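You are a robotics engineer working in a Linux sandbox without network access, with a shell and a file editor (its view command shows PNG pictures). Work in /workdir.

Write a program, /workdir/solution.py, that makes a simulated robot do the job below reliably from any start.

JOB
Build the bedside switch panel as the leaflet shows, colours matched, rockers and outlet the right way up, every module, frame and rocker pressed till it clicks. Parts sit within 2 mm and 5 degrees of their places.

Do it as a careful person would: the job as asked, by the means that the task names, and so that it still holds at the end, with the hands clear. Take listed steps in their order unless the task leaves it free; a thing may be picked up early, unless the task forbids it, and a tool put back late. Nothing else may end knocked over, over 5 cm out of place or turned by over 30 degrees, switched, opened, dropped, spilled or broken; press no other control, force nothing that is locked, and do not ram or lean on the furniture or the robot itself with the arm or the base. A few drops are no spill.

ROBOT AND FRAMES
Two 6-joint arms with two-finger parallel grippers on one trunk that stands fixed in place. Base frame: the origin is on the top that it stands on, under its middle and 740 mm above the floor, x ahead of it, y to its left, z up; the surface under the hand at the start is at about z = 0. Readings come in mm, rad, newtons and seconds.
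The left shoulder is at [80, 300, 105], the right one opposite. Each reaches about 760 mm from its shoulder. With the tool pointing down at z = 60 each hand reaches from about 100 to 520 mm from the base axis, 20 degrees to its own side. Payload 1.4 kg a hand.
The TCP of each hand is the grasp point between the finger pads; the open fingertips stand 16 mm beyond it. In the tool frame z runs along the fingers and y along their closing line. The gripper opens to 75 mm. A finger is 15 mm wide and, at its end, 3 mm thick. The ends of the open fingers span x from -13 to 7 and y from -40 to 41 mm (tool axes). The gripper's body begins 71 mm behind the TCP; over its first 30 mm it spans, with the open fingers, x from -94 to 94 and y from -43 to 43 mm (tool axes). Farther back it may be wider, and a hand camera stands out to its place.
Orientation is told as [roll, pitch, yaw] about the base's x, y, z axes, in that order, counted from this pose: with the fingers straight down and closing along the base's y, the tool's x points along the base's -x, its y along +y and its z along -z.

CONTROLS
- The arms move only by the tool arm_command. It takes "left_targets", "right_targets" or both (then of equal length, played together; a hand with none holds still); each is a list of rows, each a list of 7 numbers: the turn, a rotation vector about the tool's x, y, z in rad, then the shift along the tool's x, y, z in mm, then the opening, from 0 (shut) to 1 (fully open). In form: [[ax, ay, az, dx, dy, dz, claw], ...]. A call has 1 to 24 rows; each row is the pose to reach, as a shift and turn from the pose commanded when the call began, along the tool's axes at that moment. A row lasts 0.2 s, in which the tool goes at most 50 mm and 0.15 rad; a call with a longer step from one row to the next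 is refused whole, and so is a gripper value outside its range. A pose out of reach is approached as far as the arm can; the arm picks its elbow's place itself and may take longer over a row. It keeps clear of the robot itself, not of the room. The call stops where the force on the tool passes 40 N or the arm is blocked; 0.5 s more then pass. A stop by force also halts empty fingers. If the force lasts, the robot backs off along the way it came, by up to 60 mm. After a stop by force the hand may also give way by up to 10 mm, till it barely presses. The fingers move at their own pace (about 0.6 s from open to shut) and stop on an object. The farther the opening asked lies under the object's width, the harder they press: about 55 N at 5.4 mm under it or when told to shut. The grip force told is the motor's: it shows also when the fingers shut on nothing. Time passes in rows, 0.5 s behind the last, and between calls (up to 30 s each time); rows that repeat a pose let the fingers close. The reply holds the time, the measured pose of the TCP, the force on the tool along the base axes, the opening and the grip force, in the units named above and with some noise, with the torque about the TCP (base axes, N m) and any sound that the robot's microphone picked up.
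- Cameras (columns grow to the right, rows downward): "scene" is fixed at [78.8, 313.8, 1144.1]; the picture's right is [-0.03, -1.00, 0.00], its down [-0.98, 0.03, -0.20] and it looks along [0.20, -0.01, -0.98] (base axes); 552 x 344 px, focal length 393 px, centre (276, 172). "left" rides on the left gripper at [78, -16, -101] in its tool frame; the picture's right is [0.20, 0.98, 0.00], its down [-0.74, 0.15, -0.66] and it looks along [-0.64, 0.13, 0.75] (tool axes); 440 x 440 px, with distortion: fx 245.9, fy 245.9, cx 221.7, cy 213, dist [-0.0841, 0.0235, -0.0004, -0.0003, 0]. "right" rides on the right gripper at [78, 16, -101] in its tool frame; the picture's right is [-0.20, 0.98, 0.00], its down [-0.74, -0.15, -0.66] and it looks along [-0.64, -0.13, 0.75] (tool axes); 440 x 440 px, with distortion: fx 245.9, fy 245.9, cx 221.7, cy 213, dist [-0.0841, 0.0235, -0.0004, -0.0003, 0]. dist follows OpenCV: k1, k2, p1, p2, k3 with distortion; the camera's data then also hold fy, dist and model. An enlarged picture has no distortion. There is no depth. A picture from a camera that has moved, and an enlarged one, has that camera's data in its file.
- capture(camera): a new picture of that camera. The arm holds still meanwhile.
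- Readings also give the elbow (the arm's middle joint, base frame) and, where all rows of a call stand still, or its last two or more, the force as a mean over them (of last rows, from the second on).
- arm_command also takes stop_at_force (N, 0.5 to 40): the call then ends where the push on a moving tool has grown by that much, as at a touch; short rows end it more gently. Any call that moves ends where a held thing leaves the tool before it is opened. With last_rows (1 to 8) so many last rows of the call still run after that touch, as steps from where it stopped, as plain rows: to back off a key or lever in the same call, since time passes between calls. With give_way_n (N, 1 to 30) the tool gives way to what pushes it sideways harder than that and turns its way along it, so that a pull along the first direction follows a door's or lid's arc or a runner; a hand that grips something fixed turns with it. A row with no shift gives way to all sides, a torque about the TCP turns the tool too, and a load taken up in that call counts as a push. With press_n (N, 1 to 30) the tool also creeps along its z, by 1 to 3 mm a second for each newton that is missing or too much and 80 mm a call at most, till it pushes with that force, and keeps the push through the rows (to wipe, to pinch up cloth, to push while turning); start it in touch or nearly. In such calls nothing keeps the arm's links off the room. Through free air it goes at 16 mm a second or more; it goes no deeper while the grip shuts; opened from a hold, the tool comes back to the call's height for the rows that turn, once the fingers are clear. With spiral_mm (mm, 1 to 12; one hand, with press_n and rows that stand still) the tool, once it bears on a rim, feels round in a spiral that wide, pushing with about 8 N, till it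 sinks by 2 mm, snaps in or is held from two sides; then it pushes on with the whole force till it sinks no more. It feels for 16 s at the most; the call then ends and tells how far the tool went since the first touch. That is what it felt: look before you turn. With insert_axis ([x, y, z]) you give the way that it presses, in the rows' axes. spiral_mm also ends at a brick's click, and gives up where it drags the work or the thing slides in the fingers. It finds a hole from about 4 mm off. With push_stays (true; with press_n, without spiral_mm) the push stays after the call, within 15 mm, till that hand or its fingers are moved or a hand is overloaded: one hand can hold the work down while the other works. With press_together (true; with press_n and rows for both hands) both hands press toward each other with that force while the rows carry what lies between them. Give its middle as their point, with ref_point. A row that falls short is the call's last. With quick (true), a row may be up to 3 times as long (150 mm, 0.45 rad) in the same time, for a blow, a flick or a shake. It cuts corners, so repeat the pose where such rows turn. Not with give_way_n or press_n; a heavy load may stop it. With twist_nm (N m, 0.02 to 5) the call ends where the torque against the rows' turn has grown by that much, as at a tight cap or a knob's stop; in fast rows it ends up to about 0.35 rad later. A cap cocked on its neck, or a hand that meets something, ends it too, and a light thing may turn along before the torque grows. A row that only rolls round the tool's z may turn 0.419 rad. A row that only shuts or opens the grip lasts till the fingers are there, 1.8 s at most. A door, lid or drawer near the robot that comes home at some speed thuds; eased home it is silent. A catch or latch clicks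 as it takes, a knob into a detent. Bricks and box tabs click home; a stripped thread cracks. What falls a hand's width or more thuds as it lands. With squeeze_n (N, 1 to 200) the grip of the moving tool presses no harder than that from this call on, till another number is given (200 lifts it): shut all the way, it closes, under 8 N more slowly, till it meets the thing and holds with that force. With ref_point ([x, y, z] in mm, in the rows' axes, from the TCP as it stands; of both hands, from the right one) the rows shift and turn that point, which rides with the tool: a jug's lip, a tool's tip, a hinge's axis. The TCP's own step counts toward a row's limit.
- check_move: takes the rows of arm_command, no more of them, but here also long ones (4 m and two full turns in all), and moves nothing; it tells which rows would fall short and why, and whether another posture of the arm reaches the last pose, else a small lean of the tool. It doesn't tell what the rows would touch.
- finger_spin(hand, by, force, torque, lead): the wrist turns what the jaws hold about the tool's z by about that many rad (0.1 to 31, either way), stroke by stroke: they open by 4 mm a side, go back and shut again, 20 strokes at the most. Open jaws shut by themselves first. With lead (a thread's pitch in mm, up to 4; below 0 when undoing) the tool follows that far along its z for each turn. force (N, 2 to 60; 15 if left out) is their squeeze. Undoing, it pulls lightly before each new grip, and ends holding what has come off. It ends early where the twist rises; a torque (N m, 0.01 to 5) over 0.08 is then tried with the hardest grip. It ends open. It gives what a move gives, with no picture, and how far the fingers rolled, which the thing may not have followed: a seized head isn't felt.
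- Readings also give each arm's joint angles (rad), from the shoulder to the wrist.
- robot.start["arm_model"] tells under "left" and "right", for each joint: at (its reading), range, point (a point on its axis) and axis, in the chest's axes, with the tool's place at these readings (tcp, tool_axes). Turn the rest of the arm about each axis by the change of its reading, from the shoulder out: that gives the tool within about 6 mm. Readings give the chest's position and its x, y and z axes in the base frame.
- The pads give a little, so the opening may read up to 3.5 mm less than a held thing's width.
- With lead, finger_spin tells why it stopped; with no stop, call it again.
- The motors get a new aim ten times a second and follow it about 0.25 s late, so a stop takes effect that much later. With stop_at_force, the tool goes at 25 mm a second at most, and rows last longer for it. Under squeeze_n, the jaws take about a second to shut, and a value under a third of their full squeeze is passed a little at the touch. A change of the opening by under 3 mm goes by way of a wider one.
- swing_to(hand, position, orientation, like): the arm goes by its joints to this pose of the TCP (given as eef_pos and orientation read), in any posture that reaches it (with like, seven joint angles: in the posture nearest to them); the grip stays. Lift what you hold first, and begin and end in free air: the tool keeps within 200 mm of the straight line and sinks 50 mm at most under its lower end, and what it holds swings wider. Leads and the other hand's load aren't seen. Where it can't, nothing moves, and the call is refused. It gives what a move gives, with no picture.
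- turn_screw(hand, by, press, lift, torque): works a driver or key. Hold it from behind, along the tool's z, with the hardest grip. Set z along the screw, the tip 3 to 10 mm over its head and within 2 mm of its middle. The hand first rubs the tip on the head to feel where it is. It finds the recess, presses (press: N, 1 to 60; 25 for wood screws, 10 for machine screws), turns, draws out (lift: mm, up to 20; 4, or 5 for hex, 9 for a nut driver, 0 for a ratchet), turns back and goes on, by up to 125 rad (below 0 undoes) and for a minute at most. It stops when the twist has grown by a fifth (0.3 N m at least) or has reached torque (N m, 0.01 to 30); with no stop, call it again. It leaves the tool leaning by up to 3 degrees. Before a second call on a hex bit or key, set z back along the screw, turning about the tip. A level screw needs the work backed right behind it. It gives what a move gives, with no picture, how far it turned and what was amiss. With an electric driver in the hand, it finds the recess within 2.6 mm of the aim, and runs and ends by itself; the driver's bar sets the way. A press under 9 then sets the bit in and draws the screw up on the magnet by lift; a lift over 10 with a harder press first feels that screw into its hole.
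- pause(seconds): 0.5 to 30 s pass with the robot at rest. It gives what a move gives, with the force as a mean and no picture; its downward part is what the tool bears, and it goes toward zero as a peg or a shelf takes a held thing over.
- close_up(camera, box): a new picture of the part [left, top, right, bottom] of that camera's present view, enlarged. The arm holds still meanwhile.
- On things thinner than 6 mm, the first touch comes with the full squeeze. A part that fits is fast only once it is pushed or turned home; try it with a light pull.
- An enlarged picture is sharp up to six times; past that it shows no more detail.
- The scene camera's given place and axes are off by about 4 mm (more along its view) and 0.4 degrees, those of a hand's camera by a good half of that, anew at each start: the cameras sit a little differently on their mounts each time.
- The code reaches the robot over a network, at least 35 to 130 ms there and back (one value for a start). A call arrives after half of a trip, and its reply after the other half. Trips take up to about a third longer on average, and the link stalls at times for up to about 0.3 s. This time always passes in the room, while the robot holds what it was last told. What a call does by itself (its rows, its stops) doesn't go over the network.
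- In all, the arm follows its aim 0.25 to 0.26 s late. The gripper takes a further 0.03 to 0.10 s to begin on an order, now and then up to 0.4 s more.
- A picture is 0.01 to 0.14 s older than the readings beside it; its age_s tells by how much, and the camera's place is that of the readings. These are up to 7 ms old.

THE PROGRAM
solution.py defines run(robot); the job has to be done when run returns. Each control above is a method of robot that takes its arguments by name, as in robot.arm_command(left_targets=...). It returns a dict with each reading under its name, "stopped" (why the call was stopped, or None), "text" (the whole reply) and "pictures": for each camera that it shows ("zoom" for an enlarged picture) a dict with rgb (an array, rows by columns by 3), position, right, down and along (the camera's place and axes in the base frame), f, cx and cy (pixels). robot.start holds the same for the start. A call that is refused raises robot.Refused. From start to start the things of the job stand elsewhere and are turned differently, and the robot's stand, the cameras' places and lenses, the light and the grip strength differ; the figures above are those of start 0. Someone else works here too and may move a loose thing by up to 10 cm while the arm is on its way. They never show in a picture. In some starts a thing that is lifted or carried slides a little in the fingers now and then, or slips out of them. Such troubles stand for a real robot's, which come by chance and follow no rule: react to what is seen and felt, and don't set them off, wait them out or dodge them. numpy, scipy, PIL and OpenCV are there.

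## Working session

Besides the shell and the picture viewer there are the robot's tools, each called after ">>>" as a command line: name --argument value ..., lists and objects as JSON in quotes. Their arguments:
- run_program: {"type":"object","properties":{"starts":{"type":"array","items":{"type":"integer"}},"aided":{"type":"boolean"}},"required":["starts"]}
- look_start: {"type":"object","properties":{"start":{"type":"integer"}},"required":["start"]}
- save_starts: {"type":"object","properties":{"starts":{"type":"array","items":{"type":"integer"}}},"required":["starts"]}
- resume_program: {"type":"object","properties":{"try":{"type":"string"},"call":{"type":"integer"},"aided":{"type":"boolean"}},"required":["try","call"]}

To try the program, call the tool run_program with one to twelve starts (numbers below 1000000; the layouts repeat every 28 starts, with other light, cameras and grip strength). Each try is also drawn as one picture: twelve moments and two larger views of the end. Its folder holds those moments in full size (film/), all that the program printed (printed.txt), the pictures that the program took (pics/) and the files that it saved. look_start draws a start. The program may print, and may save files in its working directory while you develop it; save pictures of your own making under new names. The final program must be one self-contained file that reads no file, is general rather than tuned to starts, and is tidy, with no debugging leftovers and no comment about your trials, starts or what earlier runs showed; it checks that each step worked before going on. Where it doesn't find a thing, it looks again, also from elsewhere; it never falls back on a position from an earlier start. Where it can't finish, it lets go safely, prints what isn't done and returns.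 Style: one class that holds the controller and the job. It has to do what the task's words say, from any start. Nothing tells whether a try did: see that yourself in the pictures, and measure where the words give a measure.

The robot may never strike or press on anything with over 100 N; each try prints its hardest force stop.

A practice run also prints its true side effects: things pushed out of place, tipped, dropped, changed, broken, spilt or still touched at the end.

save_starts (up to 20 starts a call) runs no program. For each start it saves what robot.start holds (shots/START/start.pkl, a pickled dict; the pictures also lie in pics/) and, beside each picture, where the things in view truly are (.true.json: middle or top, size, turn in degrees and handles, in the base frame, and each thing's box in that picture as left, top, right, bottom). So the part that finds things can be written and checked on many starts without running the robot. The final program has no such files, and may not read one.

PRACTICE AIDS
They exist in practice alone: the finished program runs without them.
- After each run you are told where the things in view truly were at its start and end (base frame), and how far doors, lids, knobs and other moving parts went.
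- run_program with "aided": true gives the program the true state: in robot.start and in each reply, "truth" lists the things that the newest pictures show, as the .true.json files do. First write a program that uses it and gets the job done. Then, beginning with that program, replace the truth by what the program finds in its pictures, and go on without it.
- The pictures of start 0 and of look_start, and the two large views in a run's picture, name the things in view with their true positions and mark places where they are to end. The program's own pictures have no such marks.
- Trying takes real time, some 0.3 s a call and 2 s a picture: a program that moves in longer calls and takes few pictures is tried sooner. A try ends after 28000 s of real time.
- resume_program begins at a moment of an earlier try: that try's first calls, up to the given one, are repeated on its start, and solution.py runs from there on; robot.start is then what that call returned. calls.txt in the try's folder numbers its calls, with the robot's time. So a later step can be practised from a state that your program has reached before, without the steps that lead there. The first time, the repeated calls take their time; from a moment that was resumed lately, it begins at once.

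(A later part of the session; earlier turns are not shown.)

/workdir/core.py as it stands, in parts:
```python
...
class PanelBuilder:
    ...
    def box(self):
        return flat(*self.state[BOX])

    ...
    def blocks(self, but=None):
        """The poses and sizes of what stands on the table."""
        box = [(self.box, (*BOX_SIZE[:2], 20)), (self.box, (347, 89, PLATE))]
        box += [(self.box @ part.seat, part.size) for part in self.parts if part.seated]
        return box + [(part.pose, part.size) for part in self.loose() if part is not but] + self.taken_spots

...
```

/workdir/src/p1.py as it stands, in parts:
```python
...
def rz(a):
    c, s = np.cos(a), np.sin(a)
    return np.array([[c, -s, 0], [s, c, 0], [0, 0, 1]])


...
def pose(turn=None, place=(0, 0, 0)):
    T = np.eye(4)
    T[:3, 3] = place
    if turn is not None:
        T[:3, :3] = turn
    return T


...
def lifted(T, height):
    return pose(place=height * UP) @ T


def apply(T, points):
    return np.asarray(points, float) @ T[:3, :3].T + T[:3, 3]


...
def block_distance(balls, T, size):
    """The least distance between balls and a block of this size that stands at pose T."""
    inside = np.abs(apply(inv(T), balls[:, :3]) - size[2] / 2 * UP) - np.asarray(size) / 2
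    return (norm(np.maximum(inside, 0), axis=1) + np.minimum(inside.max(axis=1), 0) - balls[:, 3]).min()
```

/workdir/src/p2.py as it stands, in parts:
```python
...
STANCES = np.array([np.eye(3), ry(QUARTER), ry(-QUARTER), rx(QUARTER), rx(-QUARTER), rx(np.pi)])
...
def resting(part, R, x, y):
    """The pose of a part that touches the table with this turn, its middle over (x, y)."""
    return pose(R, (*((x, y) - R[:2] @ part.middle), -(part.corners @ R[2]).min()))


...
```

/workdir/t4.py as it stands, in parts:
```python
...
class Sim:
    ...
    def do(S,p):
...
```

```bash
        seen = self.sight_part(hand, part)
        change = None if part.pose is None else gap(expected @ way.grip, part.pose @ way.grip)
        if change is None or norm(change[:3]) > 15 or norm(change[3:]) > 0.25:
            return
        T = seen @ way.grip
        self.settle(hand, lifted(T, 14), tolerance=1.5)
        self.stroke(hand, T, np.linspace(12, 0, 7), 0.8, T[:3, 3])
        if gap(T, self.tool(hand))[2] > 4:
            raise RuntimeError("the fingers met something")
        self.grip(hand, 0)
        if abs(self.width(hand) - way.grasp.width) > 8.5:
            self.grip(hand, way.opening)
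            raise RuntimeError("the fingers missed it")
        arm.load, arm.width, arm.source, arm.insertions = part, self.width(hand), seen, 0
        arm.held = arm.taken = inv(self.tool(hand)) @ T @ inv(way.grasp.T)
        self.lose(part, apply(seen, part.middle))
        self.stroke(hand, T, np.linspace(4, HOVER, 4), 0, T[:3, 3])
        self.sight_load(hand, self.surroundings(part, part.last_seen, 100))

    def sight_part(self, hand, part):
        """Measures a loose part from close by; gives its pose as seen from there, if it is found."""
        guess, middle = part.pose, apply(part.pose, part.middle)
        view = self.look(hand, middle, part.size[1] / 2 + 40)
        if guess[2, 2] == 1:
            sighting = self.recognise(view, part, guess, 4, 0.08)
        else:
            sighting = self.recognise(view, part, guess, 5, 0.12, 0.1)
        if sighting is None:
            view = self.look(hand)
            view.tones = tones(view)
            sighting = self.hunt(view, part, middle, 100)
        if sighting is None:
            return self.lose(part, middle)
        self.note(sighting)
        return sighting.seen

    def sight_load(self, hand, others):
        """Measures how the held part sits in the fingers, where it may have slid; gives the close-up."""
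        def attempt(step, shift, turn):
            T = view.tool @ pose(place=PAD) @ nudge(pose(), np.r_[0, 0, 0, step]) @ pose(place=-PAD) @ arm.taken
            covariance = spread(pose(view.tool[:3, :3], T[:3, 3]), shift, turn, apply(view.tool, PAD))
            return fit(view, arm.load.shape, T, covariance, view.fingers + others, limit=300)

        arm = self.arms[hand]
        view = self.look(hand, (self.tool(hand) @ arm.held)[:3, 3], 60 + 0.4 * arm.load.size[1])
        seen = attempt((0, 0, 0), (1.5, 1, 1.5), (0.015, 0.02, 0.015))
        for step in ((0, 0, 0), (0, 0, 0.2), (0, 0, -0.2), (0, 0.3, 0), (0, -0.3, 0)):
            if seen.score < 0.5 or not any(step):
                slid = attempt(step, (6, 1, 5), (0.03, 0.12, 0.07))
                seen = max(seen, Record(**vars(slid), slid=True), key=lambda s: s.score - 0.06 * hasattr(s, "slid"))
        if seen.score < 0.32:
            arm.insertions += 1
            raise RuntimeError("it doesn't show in the hand")
        arm.held = inv(view.tool) @ seen.T
        arm.taken = arm.held if hasattr(seen, "slid") else arm.taken
        return view

    def put_down(self, hand, spot, settled):
        """Lowers the held part to a spot till it bears on something, and lets go."""
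        arm, part = self.arms[hand], self.arms[hand].load
        self.travel(hand, self.reach(hand, lifted(spot @ inv(arm.held), HOVER), lean=True))
        with suppress(RuntimeError):
            self.sight_load(hand, self.surroundings(part, spot[:3, 3], 100))
        T = spot @ inv(arm.held)
        self.stroke(hand, T, np.linspace(HOVER - 3, -3, 10), np.linspace(0, 3, 10), spot[:3, 3])
        if gap(T, self.tool(hand))[2] > 8 and spot is not arm.source and len(self.taken_spots) < 3:
            self.taken_spots.append((flat(*spot[:2, 3]), (70, 70, 36)))
            raise RuntimeError("the spot for it is not free")
        self.stroke(hand, self.tool(hand), [0], 0.5, spot[:3, 3])
        self.let_go(hand, 18)
        part.pose = settled

    def let_go(self, hand, wider):
        self.grip(hand, self.arms[hand].width + wider)
        self.arms[hand].load = None

    def line_up(self, hand, goal, box):
        """Brings the held part just over its place, by close-ups of both; gives the box as seen from there."""
        arm = self.arms[hand]
        for attempt in range(5):
            self.settle(hand, lifted(box @ goal @ inv(arm.held), arm.load.entry + 5))
            view = self.sight_load(hand, [(self.panel(), box)])
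            held = view.tool @ arm.held
            seen = fit(view, self.panel(), box, spread(box, 2, 0.01, held[:3, 3]),
                       view.fingers + [(arm.load.shape, held)])
            if seen.score < 0.42:
                raise RuntimeError("the box is not where it was")
            box, miss = seen.T, gap(seen.T @ goal, held)
            if norm(miss[:2]) < 0.5 + 0.1 * attempt and norm(miss[3:]) < 0.03:
                break
        return box

    def insert(self, hand, goal):
        """Lowers the held part into its place, presses a module in as far as the grip allows, and lets go."""
        arm, part = self.arms[hand], self.arms[hand].load
        arm.insertions += 1
        self.travel(hand, self.reach(hand, lifted(self.box @ goal @ inv(arm.held), part.entry + 16), lean=True))
        view = self.sight_load(hand, [(self.panel(), self.box)])
        box = self.sight_box(view, [(part.shape, view.tool @ arm.held)])
        if box is None:
            self.box_found = False
            raise RuntimeError("the box is not where it was")
        self.clicked, lowest = False, max(part.rim - 6, part.rest - 1)
        heights = np.r_[np.arange(part.entry + 4, lowest, -1.1), lowest, lowest]
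        for _ in range(3):
            box = self.line_up(hand, goal, box)
            T, centre = box @ goal @ inv(arm.held), (box @ goal)[:3, 3]
            self.stroke(hand, T, heights, np.r_[np.full(len(heights) - 2, 0.5), 1.5, 3], centre)
            if self.clicked or gap(T, self.tool(hand))[2] < part.rim - 2.5:
                break
            self.stroke(hand, T, [part.rim, part.entry + 5], 0, centre)
        else:
            raise RuntimeError("it doesn't go in")
        if part.kind == "module":
            self.stroke(hand, T, np.r_[np.linspace(lowest, part.rest, 5), np.linspace(part.rest, 0, 8)],
                        np.r_[np.full(5, 3), np.linspace(4, 24, 8)], centre)
            self.stroke(hand, T, max(gap(T, self.tool(hand))[2], 0), [8, 3, 1], centre)
        self.let_go(hand, 8.5)
        part.placed, part.box = True, box
        self.stroke(hand, T, [6, 12, 18], 0, centre)
        part.seated = self.clicked and part.kind == "module"

    def approach(self, part, box):
        """Brings a hand over a part that lies in its place; gives the hand and its pose on the part."""
        def effort(option):
            hand, grip = option
            T = box @ part.seat @ grip
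            return (self.effort(hand, T, 16, hand_balls(hand, part.span), self.obstacles(hand, parked=True), force=25)
                    + (3 * norm(gap(self.tool(hand), T)[3:]) if hand == self.active else 20))

        turns = range(4) if part.size[0] > 40 else (0, 2)
        grips = [finger_pose(turn, tilt, part.face) for turn in turns for tilt in TILTS[:6]]
        hand, grip = min(product(HANDS, grips), key=effort)
        over = lifted(box @ part.seat @ grip, 16)
        self.make_room(hand)
        step = gap(self.tool(hand), over)
        if norm(step[:2]) > 45 or norm(step[3:]) > 0.45:
            self.travel(hand, self.reach(hand, over), part.span)
        self.move(hand, [self.reach(hand, over)], part.span)
        return hand, grip

    def inspect(self, hand, part):
        """Looks whether a part lies in its place. One that was pressed hard and lies flush is home."""
        guess = lifted(self.box @ part.seat, part.rest / 2)
        view = self.look(hand, guess[:3, 3], 60 + 0.4 * part.size[1])
        box = self.sight_box(view, [(part.shape, guess)])
        if box is None:
            self.box_found = False
            raise RuntimeError("the box is not where it was")
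        sighting = self.recognise(view, part, lifted(box @ part.seat, part.rest / 2), 2, 0.05, 0.08)
        if sighting is None:
            self.lose(part, guess[:3, 3])
        elif self.in_place(part, inv(box) @ sighting.seen):
            part.box = box
            part.seated = part.presses > 2 and gap(box @ part.seat, sighting.seen)[2] < 1.5
        else:
            self.note(sighting)

    def press(self, part, force):
        """Presses on a part that lies in its place; without a measure of the box from close by, it looks first."""
        hand, grip = self.approach(part, self.box if part.box is None else part.box)
        if part.box is None:
            return self.inspect(hand, part)
        T, centre = part.box @ part.seat @ grip, (part.box @ part.seat)[:3, 3]
        self.settle(hand, lifted(T, 14), tolerance=2)
        self.stroke(hand, T, np.r_[np.linspace(12, 3, 5), np.linspace(3, 0, 6)],
                    np.r_[np.zeros(5), np.linspace(3, force, 6)], centre)
        self.stroke(hand, T, [0, 0, 0, 8, 16], [force / 2, force / 5, 0, 0, 0], centre)
        part.presses, part.box, part.seated = part.presses + 1, None, part.seated or self.clicked
        return None

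    def deliver(self, hand):
        """Takes the held part to its place, or to the table if it needs another grasp."""
        arm = self.arms[hand]
        ways = self.ways(arm.load)
        effort, goal = self.seating(hand, arm.load, inv(arm.held), round(arm.width), self.obstacles(hand))
        if effort < min(way.detour - way.toll for way in ways) + 1 and arm.insertions < 3:
            self.insert(hand, goal)
        else:
            self.put_down(hand, *self.free_spot(hand, ways))

    def advance(self, part):
        """Takes the next step toward seating a part."""
        hand, arm = self.active, self.arms[self.active]
        if arm.load and self.width(hand) < arm.width - 8:
            arm.load = None
            self.lose(part, self.tool(hand)[:3, 3] * [1, 1, 0] + 30 * UP)
        if not self.box_found:
            any(self.overviews(6, [hand] if arm.load else HANDS, self.box[:3, 3]))
        elif arm.load:
            self.deliver(hand)
        elif part.placed:
            self.press(part, 30 if part.presses else 22)
        elif part.pose is None:
            self.search(part)
        else:
            self.take(part)

    def choose_frame(self, part):
        """Frames are alike: this gang gets the loose one that lies farthest toward its end of the box."""
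        frames = [other for other in self.loose() if other.kind == "frame"]
        other = min(frames, key=lambda frame: (inv(self.box) @ frame.pose)[0, 3], default=part)
        part.pose, part.sighting, other.pose, other.sighting = other.pose, other.sighting, part.pose, part.sighting

    def seat(self, part):
        """Works on a part till it has clicked home, or till too much has gone wrong."""
        self.clicked, troubles = False, 0
        if part.kind == "frame":
            self.choose_frame(part)
        for _ in range(36):
            try:
                self.advance(part)
            except (RuntimeError, self.robot.Refused) as trouble:
                print(f"{part.name}: {trouble}")
                troubles += 1
            if part.seated or troubles > MOST_TROUBLES:
                break

    def build(self):
        """Seats the parts in their order, and presses again on any that may have been pulled loose meanwhile."""
        for _ in range(3):
            with suppress(RuntimeError, self.robot.Refused):
                self.survey()
                break
        for part in self.parts:
            self.seat(part)
            if not part.seated:
                return
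            loosened, self.loosened = self.loosened, []
            for other in self.parts:
                covered = any(top.seated and top.kind == "rocker" and top.seat[0, 3] == other.seat[0, 3]
                              for top in self.parts if other.kind == "module")
                if any(other is one for one in loosened) and not covered:
                    with suppress(RuntimeError, self.robot.Refused):
                        other.box = self.box
                        self.press(other, 22)

    def finish(self):
        """Puts back what is still held, withdraws, and tells what is left undone."""
        arm = self.arms[self.active]
        for _ in range(3):
            with suppress(RuntimeError, self.robot.Refused):
                if arm.load:
                    self.put_down(self.active, arm.source, arm.source)
                self.park(self.active)
                break
        undone = [part.name for part in self.parts if not part.seated]
        print("Not done: " + ", ".join(undone) if undone else "The panel is built.")


def run(robot):
    builder = PanelBuilder(robot)
    builder.build()
    builder.finish()
E
python3 - <<'E'
def sub(f,a,b):
    s=open(f).read(); assert s.count(a)==1,(f,a,s.count(a)); open(f,'w').write(s.replace(a,b))
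sub('src/p4.py','DITHER =','MARGIN = 55.0  # how far the table is taken to be free beyond the outermost parts\nMOST_TROUBLES = 5  # with one part, before the job is given up\nDITHER =')
sub('src/p5.py','left=max(y) + 55, right=min(y) - 55','left=max(y) + MARGIN, right=min(y) - MARGIN')
sub('src/p1.py','''  # the corners of a fingertip
''','''  # the corners of a fingertip
PAD = np.array([0.5, 0.0, 12.0])  # the point between the fingers by which parts are held
''')
sub('src/p2.py','R @ [-0.5, offset, -12.0]','R @ ([0, offset, 0] - PAD)')
E
cat > t4.py <<'E'
"""planner study on true layouts"""
from dev import *
def true_clear(b,h,q,balls,y0):
    w,l,f=arm_balls(b.true_arm(h,q),balls); x,y,z,r=np.r_[w,l[-1:]].T
    wall=(y0+460-y-r).min()
    dy=np.maximum(np.maximum(y0-205-y,y-y0-235),0); dx=(535+.44*z-x)*.915
    leaf=(np.where(z>295+r,999,np.where(dy>0,np.hypot(dy,np.maximum(dx,0)),dx))-r).min()
    bot=block_distance(np.c_[x,y,z,r],flat(345,y0-495),(200,50,130))
    return np.array([wall,leaf,bot])
class Sim:
    def __init__(S,s):
        L=layout(s); b=S.b=PanelBuilder(Record(start=pickle.load(open(f'shots/{s}/start.pkl','rb'))))
        b.state[BOX]=*L['box'][:2,3],yaw_of(L['box']); b.box_found=True; S.y0=min((0,50,100,300,400),key=lambda y:abs(y-L['box'][1,3]))
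        S.rng=np.random.default_rng(s+int(os.environ.get('SEED',0))); b.state[:22]+=.8*S.rng.multivariate_normal(np.zeros(22),b.doubt[:22,:22])
        for p in b.parts: p.pose=L.get(p.name)
        b.set_limits(); S.worst=np.full(3,999.); S.Q={h:PARKED for h in HANDS}; b.posture=lambda h:S.Q[h]; S.w=75; b.width=lambda h:S.w
    def go(S,h,T,balls):
        b=S.b; S.Q[HANDS[h=='left']]=PARKED; b.active=h; q=b.reach(h,T,True); u,o=b.route(h,S.Q[h],q,balls); path=[S.Q[h]]+u+o; S.Q[h]=q
        for u,v in zip(path,path[1:]):
            for m in np.linspace(u,v,5): S.worst=np.minimum(S.worst,true_clear(b,h,m,balls,S.y0))
    def do(S,p):
        b=S.b; txt=p.name[:2]+p.kind[0]+':'
        try:
          for k in range(6):
            w=b.best_way(b.ways(p),p.pose,b.blocks(p))
            if w is None: txt+='NOGRASP'; break
            p.tried.append(w); h=w.hand; a=b.arms[h]; G=p.pose@w.grip; B=hand_balls(h,w.opening); S.go(h,lifted(G,HOVER),B); S.worst=np.minimum(S.worst,true_clear(b,h,b.aim(h,G),B,S.y0))
            a.load,a.held,S.w=p,inv(w.grasp.T),w.grasp.width; p.pose=None; sk=norm(gap(w.grip,w.grasp.T)[3:])
            txt+=h[0].upper()+('%d'%round(lean_of(G)*10) if lean_of(G)>.05 else '')+('s%d'%round(sk*10) if sk>.01 else '')+('(%.0f)'%w.effort if w.effort>11 else '')
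            ways=b.ways(p); e,goal=b.seating(h,p,w.grasp.T,S.w,b.obstacles(h,True)); balls=b.outline(h)
            if e<min(way.detour-way.toll for way in ways)+1 and not(sk>.01 and S.w>22):
                S.go(h,lifted(b.box@goal@inv(a.held),p.entry+16),balls); a.load=None; p.seated=True; break
            T,p_=b.free_spot(h,ways); S.go(h,lifted(T@inv(a.held),HOVER),balls); p.pose=p_; a.load=None; txt+='>'
        except RuntimeError as e: txt+=' ERR '+str(e); b.arms['left'].load=b.arms['right'].load=None
        return txt
if __name__=='__main__':
  for s in [int(a) for a in sys.argv[1:]] or range(28):
    t=time.time(); S=Sim(s); out=[S.do(p) for p in S.b.parts if p.pose is not None]
    print(s,S.y0,' '.join(o for o in out if '>' in o or '(' in o or len(o)>8),'| clear',S.worst.round(),'%.0fs'%(time.time()-t),flush=True)
E
./build.sh; export OMP_NUM_THREADS=1; (python3 t4.py 0 1 2 3 4 5 6 7 8 9 10 11 12 13 > /tmp/a.txt 2>&1 &  python3 t4.py 14 15 16 17 18 19 20 21 22 23 24 25 26 27 > /tmp/b.txt 2>&1; wait); cat /tmp/a.txt /tmp/b.txt
```

```text
0 300 grm:L7>L blr:L4>L grr:R4>L | clear [27. 20. 90.] 25s
1 300 grm:L7>L | clear [ 8. 33. 72.] 21s
2 300 grm:L7(17)>L rer:R2>L | clear [58. 19. 92.] 27s
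3 400 grm:L7>L oum:L6>L rer:L>L grr:L>L blr:R>L grr:L>L | clear [31. 14. 50.] 30s
4 300 grm:L2>L blr:R>L grr:L7s2(13)>L | clear [39. 29. 67.] 25s
5 300 grm:L9(23)>L yem:L7>L rer:R>L | clear [ 6. 21. 73.] 27s
6 100 oum:L>L rer:R2>L grr:L>L blr:R>L | clear [43. 24. 72.] 30s
7 300 grm:L9s2(18)>L oum:L6>L blr:R>L | clear [34. 28. 86.] 34s
8 0 yem:L4>L grr:R>L | clear [17. 39. 91.] 32s
9 300 grm:L7>L blm:L7(13)>L rer:L4>L grr:L>L | clear [23. 46. 93.] 30s
10 100 yem:L2>L rer:R4>L blr:R2>L | clear [38. 34. 83.] 27s
11 300 oum:L6>L rer:L6>L | clear [29. 22. 60.] 27s
12 100 yem:L7>L rer:R>L blr:R>L yer:R>L | clear [21. 26. 74.] 29s
13 100 yem:L4>L rer:R>L grr:R7s3(30)>L | clear [24. -1. 59.] 34s
14 50 rem:L7>L grm:L2>L rer:R2>L yer:R>L | clear [33. 19. 75.] 26s
15 300 grm:L6>L yer:R2>L2 | clear [32. 52. 83.] 19s
16 300 grm:L6>L yem:L4>L rer:R2>L | clear [42. 24. 59.] 24s
17 0 yem:L4>L oum:L2>R rer:R>L blr:R>L yer:R>L | clear [46. 24. 87.] 31s
18 300 grm:L7>L rer:R>L blr:R>L grr:L7s5(26)>L | clear [52. -2. 67.] 27s
19 0 blm:L7>L oum:L>R rer:R4>L blr:R>L yer:R>L grr:R6s5>R | clear [23. 36. 95.] 31s
20 100 blm:L6(30) rer:R>L yer:R>L | clear [ 89. -29.  50.] 25s
21 300 grm:L6>L | clear [20. 25. 79.] 28s
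22 0 grm:L7(20)>L yem:L6s2(11)>L oum:L2>R blr:R4>L yer:R>L | clear [ 8. 10. 74.] 45s
23 300 grm:L7>L oum:L4>L grr:L7(19)>L | clear [46. 33. 84.] 34s
24 300 grm:L7s2(19)>L rer:R2>L | clear [ 25.   6. 100.] 28s
25 300 grm:L9>L rer:R2>L | clear [ 23.  23. 101.] 28s
26 100 grm:L9s2(17)>L yem:L>L oum:L4>L rer:R>L grr:L2>L grr:R2>R | clear [ 26. -21.  90.] 40s
27 0 grm:L6>L yem:L2>L oum:L>R rer:R>L grr:R4>L | clear [57.  6. 70.] 32s
```

```bash
cd /workdir; cat > t5.py <<'E'
from t4 import *
for s in map(int,sys.argv[1:]):
    S=Sim(s); b=S.b; rng=S.rng; out=[]; t=time.time()
    for p in b.parts:
        if p.pose is None: p.seated=True; continue
        if p.kind!='frame' and rng.random()<.5:
            k=rng.integers(1,6); a=rng.uniform(.2,1); xy=p.pose[:2,3]*(1-a)+a*(b.box@p.seat)[:2,3]; p.pose=None
            for _ in range(200):
                T=resting(p,rz(rng.uniform(0,6.3))@STANCES[k],*(xy+rng.normal(0,30,2))); C=np.c_[apply(T,np.r_[p.corners,[p.middle]]),np.zeros(9)]
                if min(block_distance(C,*bl) for bl in b.blocks())>0 and T[0,3]>130: break
                if np.abs(apply(inv(b.box),C[:,:3])[:,:2]/[173,44]).max()<1: T=lifted(T,70 if p.kind=='rocker' else 52); break
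            p.pose=T; out.append('%d%s'%(k,'^' if T[2,3]>50 else '')+S.do(p))
        p.pose=None; p.seated=True
    print(s,' '.join(out),'%.0fs'%(time.time()-t),flush=True)
E
export OMP_NUM_THREADS=1; (python3 t5.py 0 1 2 3 4 5 > /tmp/a.txt 2>&1 &  python3 t5.py 8 10 12 14 17 19 > /tmp/b.txt 2>&1; wait); cat /tmp/a.txt /tmp/b.txt
```

```text
0 3^yem:L6s2>L 5grm:L4(17)>L4>L 4rer:L5s8(14)>L 4^blr:L7>L 4yer:L(15)>L6>L 1^grr:L6s5>L 30s
1 1^rem:L4>L 5^grm:L4(16)>L4>L 3^blm:L4>L 4^yem:L4s8>L 3^oum:L4>L 1rer:L8>L 3^blr:L7>L 4^yer:L7s5>L 31s
2 5blm:L(26)>L4(16)>L4>L 5^grm:L4(17)>L4>L 3^oum:L6>L 1rer:L6s5>L 2blr:L(15)>L6>L 41s
3 1^rem:L6>L 2^yem:L4>L 5^oum:L4(16)>L4>L 4^rer:L6>L 4blr:L6s5(12)>L 1grr:L6s3>L 30s
4 3grm:L6s8>L 3blm:L4s5>L 5^yem:L7(18)>L4>L 2^grm:L4s5>L 1rer:L(14)>L6>L 5grr:L6s2(18)>L6>L 5^yer:L6(16)>L6>L 4grr:L(14)>L6>L 50s
5 2^grm:L6>L 4yem:L6>L 2^grm:L4>L 4blr:L6>L 5^yer:L6(16)>L6>L 5grr:L4(15)>R6>L 21s
8 5rem:L6(16)>L4>L 2blm:L(14)>L4>L 2^yem:L4>L 3grm:L6>L 5^oum:R4s2(19)>L6>L 2grr:L8s5>L 5^yer:L7(17)>L7>L 4grr:R6s2>R 40s
10 1grm:L7s2(11)>L 5^grm:L4(17)>L4>L 2grr:L(15)>L6>L 2blr:L(14)>L6>L 2yer:L(15)>L6>L 42s
12 5^blm:L6(17)>R6>L 5^yem:L7(17)>L6>L 5^grm:L4(16)>R6>R2 5grr:R7(17)>R6>L 1^grr:R7>L 36s
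14 3grm:L4>L 4^oum:L4s2>R 11s
17 4rem:L4>L 5^blm:L6(17)>R6>R2 4^grm:L6>L 4oum:L4>R 3^grr:L7>L 5blr:R6(18)>L6>L 1^yer:R6>L 4grr:R7>R 38s
19 3^grm:L4>L 4^grm:R6>R 3^oum:R4>R 1^rer:R6>L 1^blr:R6>L2 17s
```

```bash
cd /workdir && ls && wc -l src/*.py tail.py solution.py && cat build.sh
```

```text
a.py
around.sh
build.sh
cal.py
core.py
crop.py
dev.py
dims.py
exp0.py
lg.sh
lib0.py
mk.sh
mont.py
old
pics
pr.sh
refine.py
runs
shots
solution.py
src
start0
stats.py
sv.py
t1.py
t2.py
t3.py
t4.py
t5.py
tail.py
tools.py
v
vis0.py
x1.py
x2.py
   216 src/p1.py
   233 src/p2.py
   266 src/p3.py
   237 src/p4.py
   254 src/p5.py
   373 src/p6.py
    89 tail.py
  1579 solution.py
  3247 total
#!/bin/bash
# build.sh [dev tail ...] : solution.py = src parts + tails
cd /workdir
cat src/p1.py src/p2.py src/p3.py src/p4.py $(ls src/p5.py src/p6.py 2>/dev/null) > core.py
cat core.py "$@" > solution.py
```

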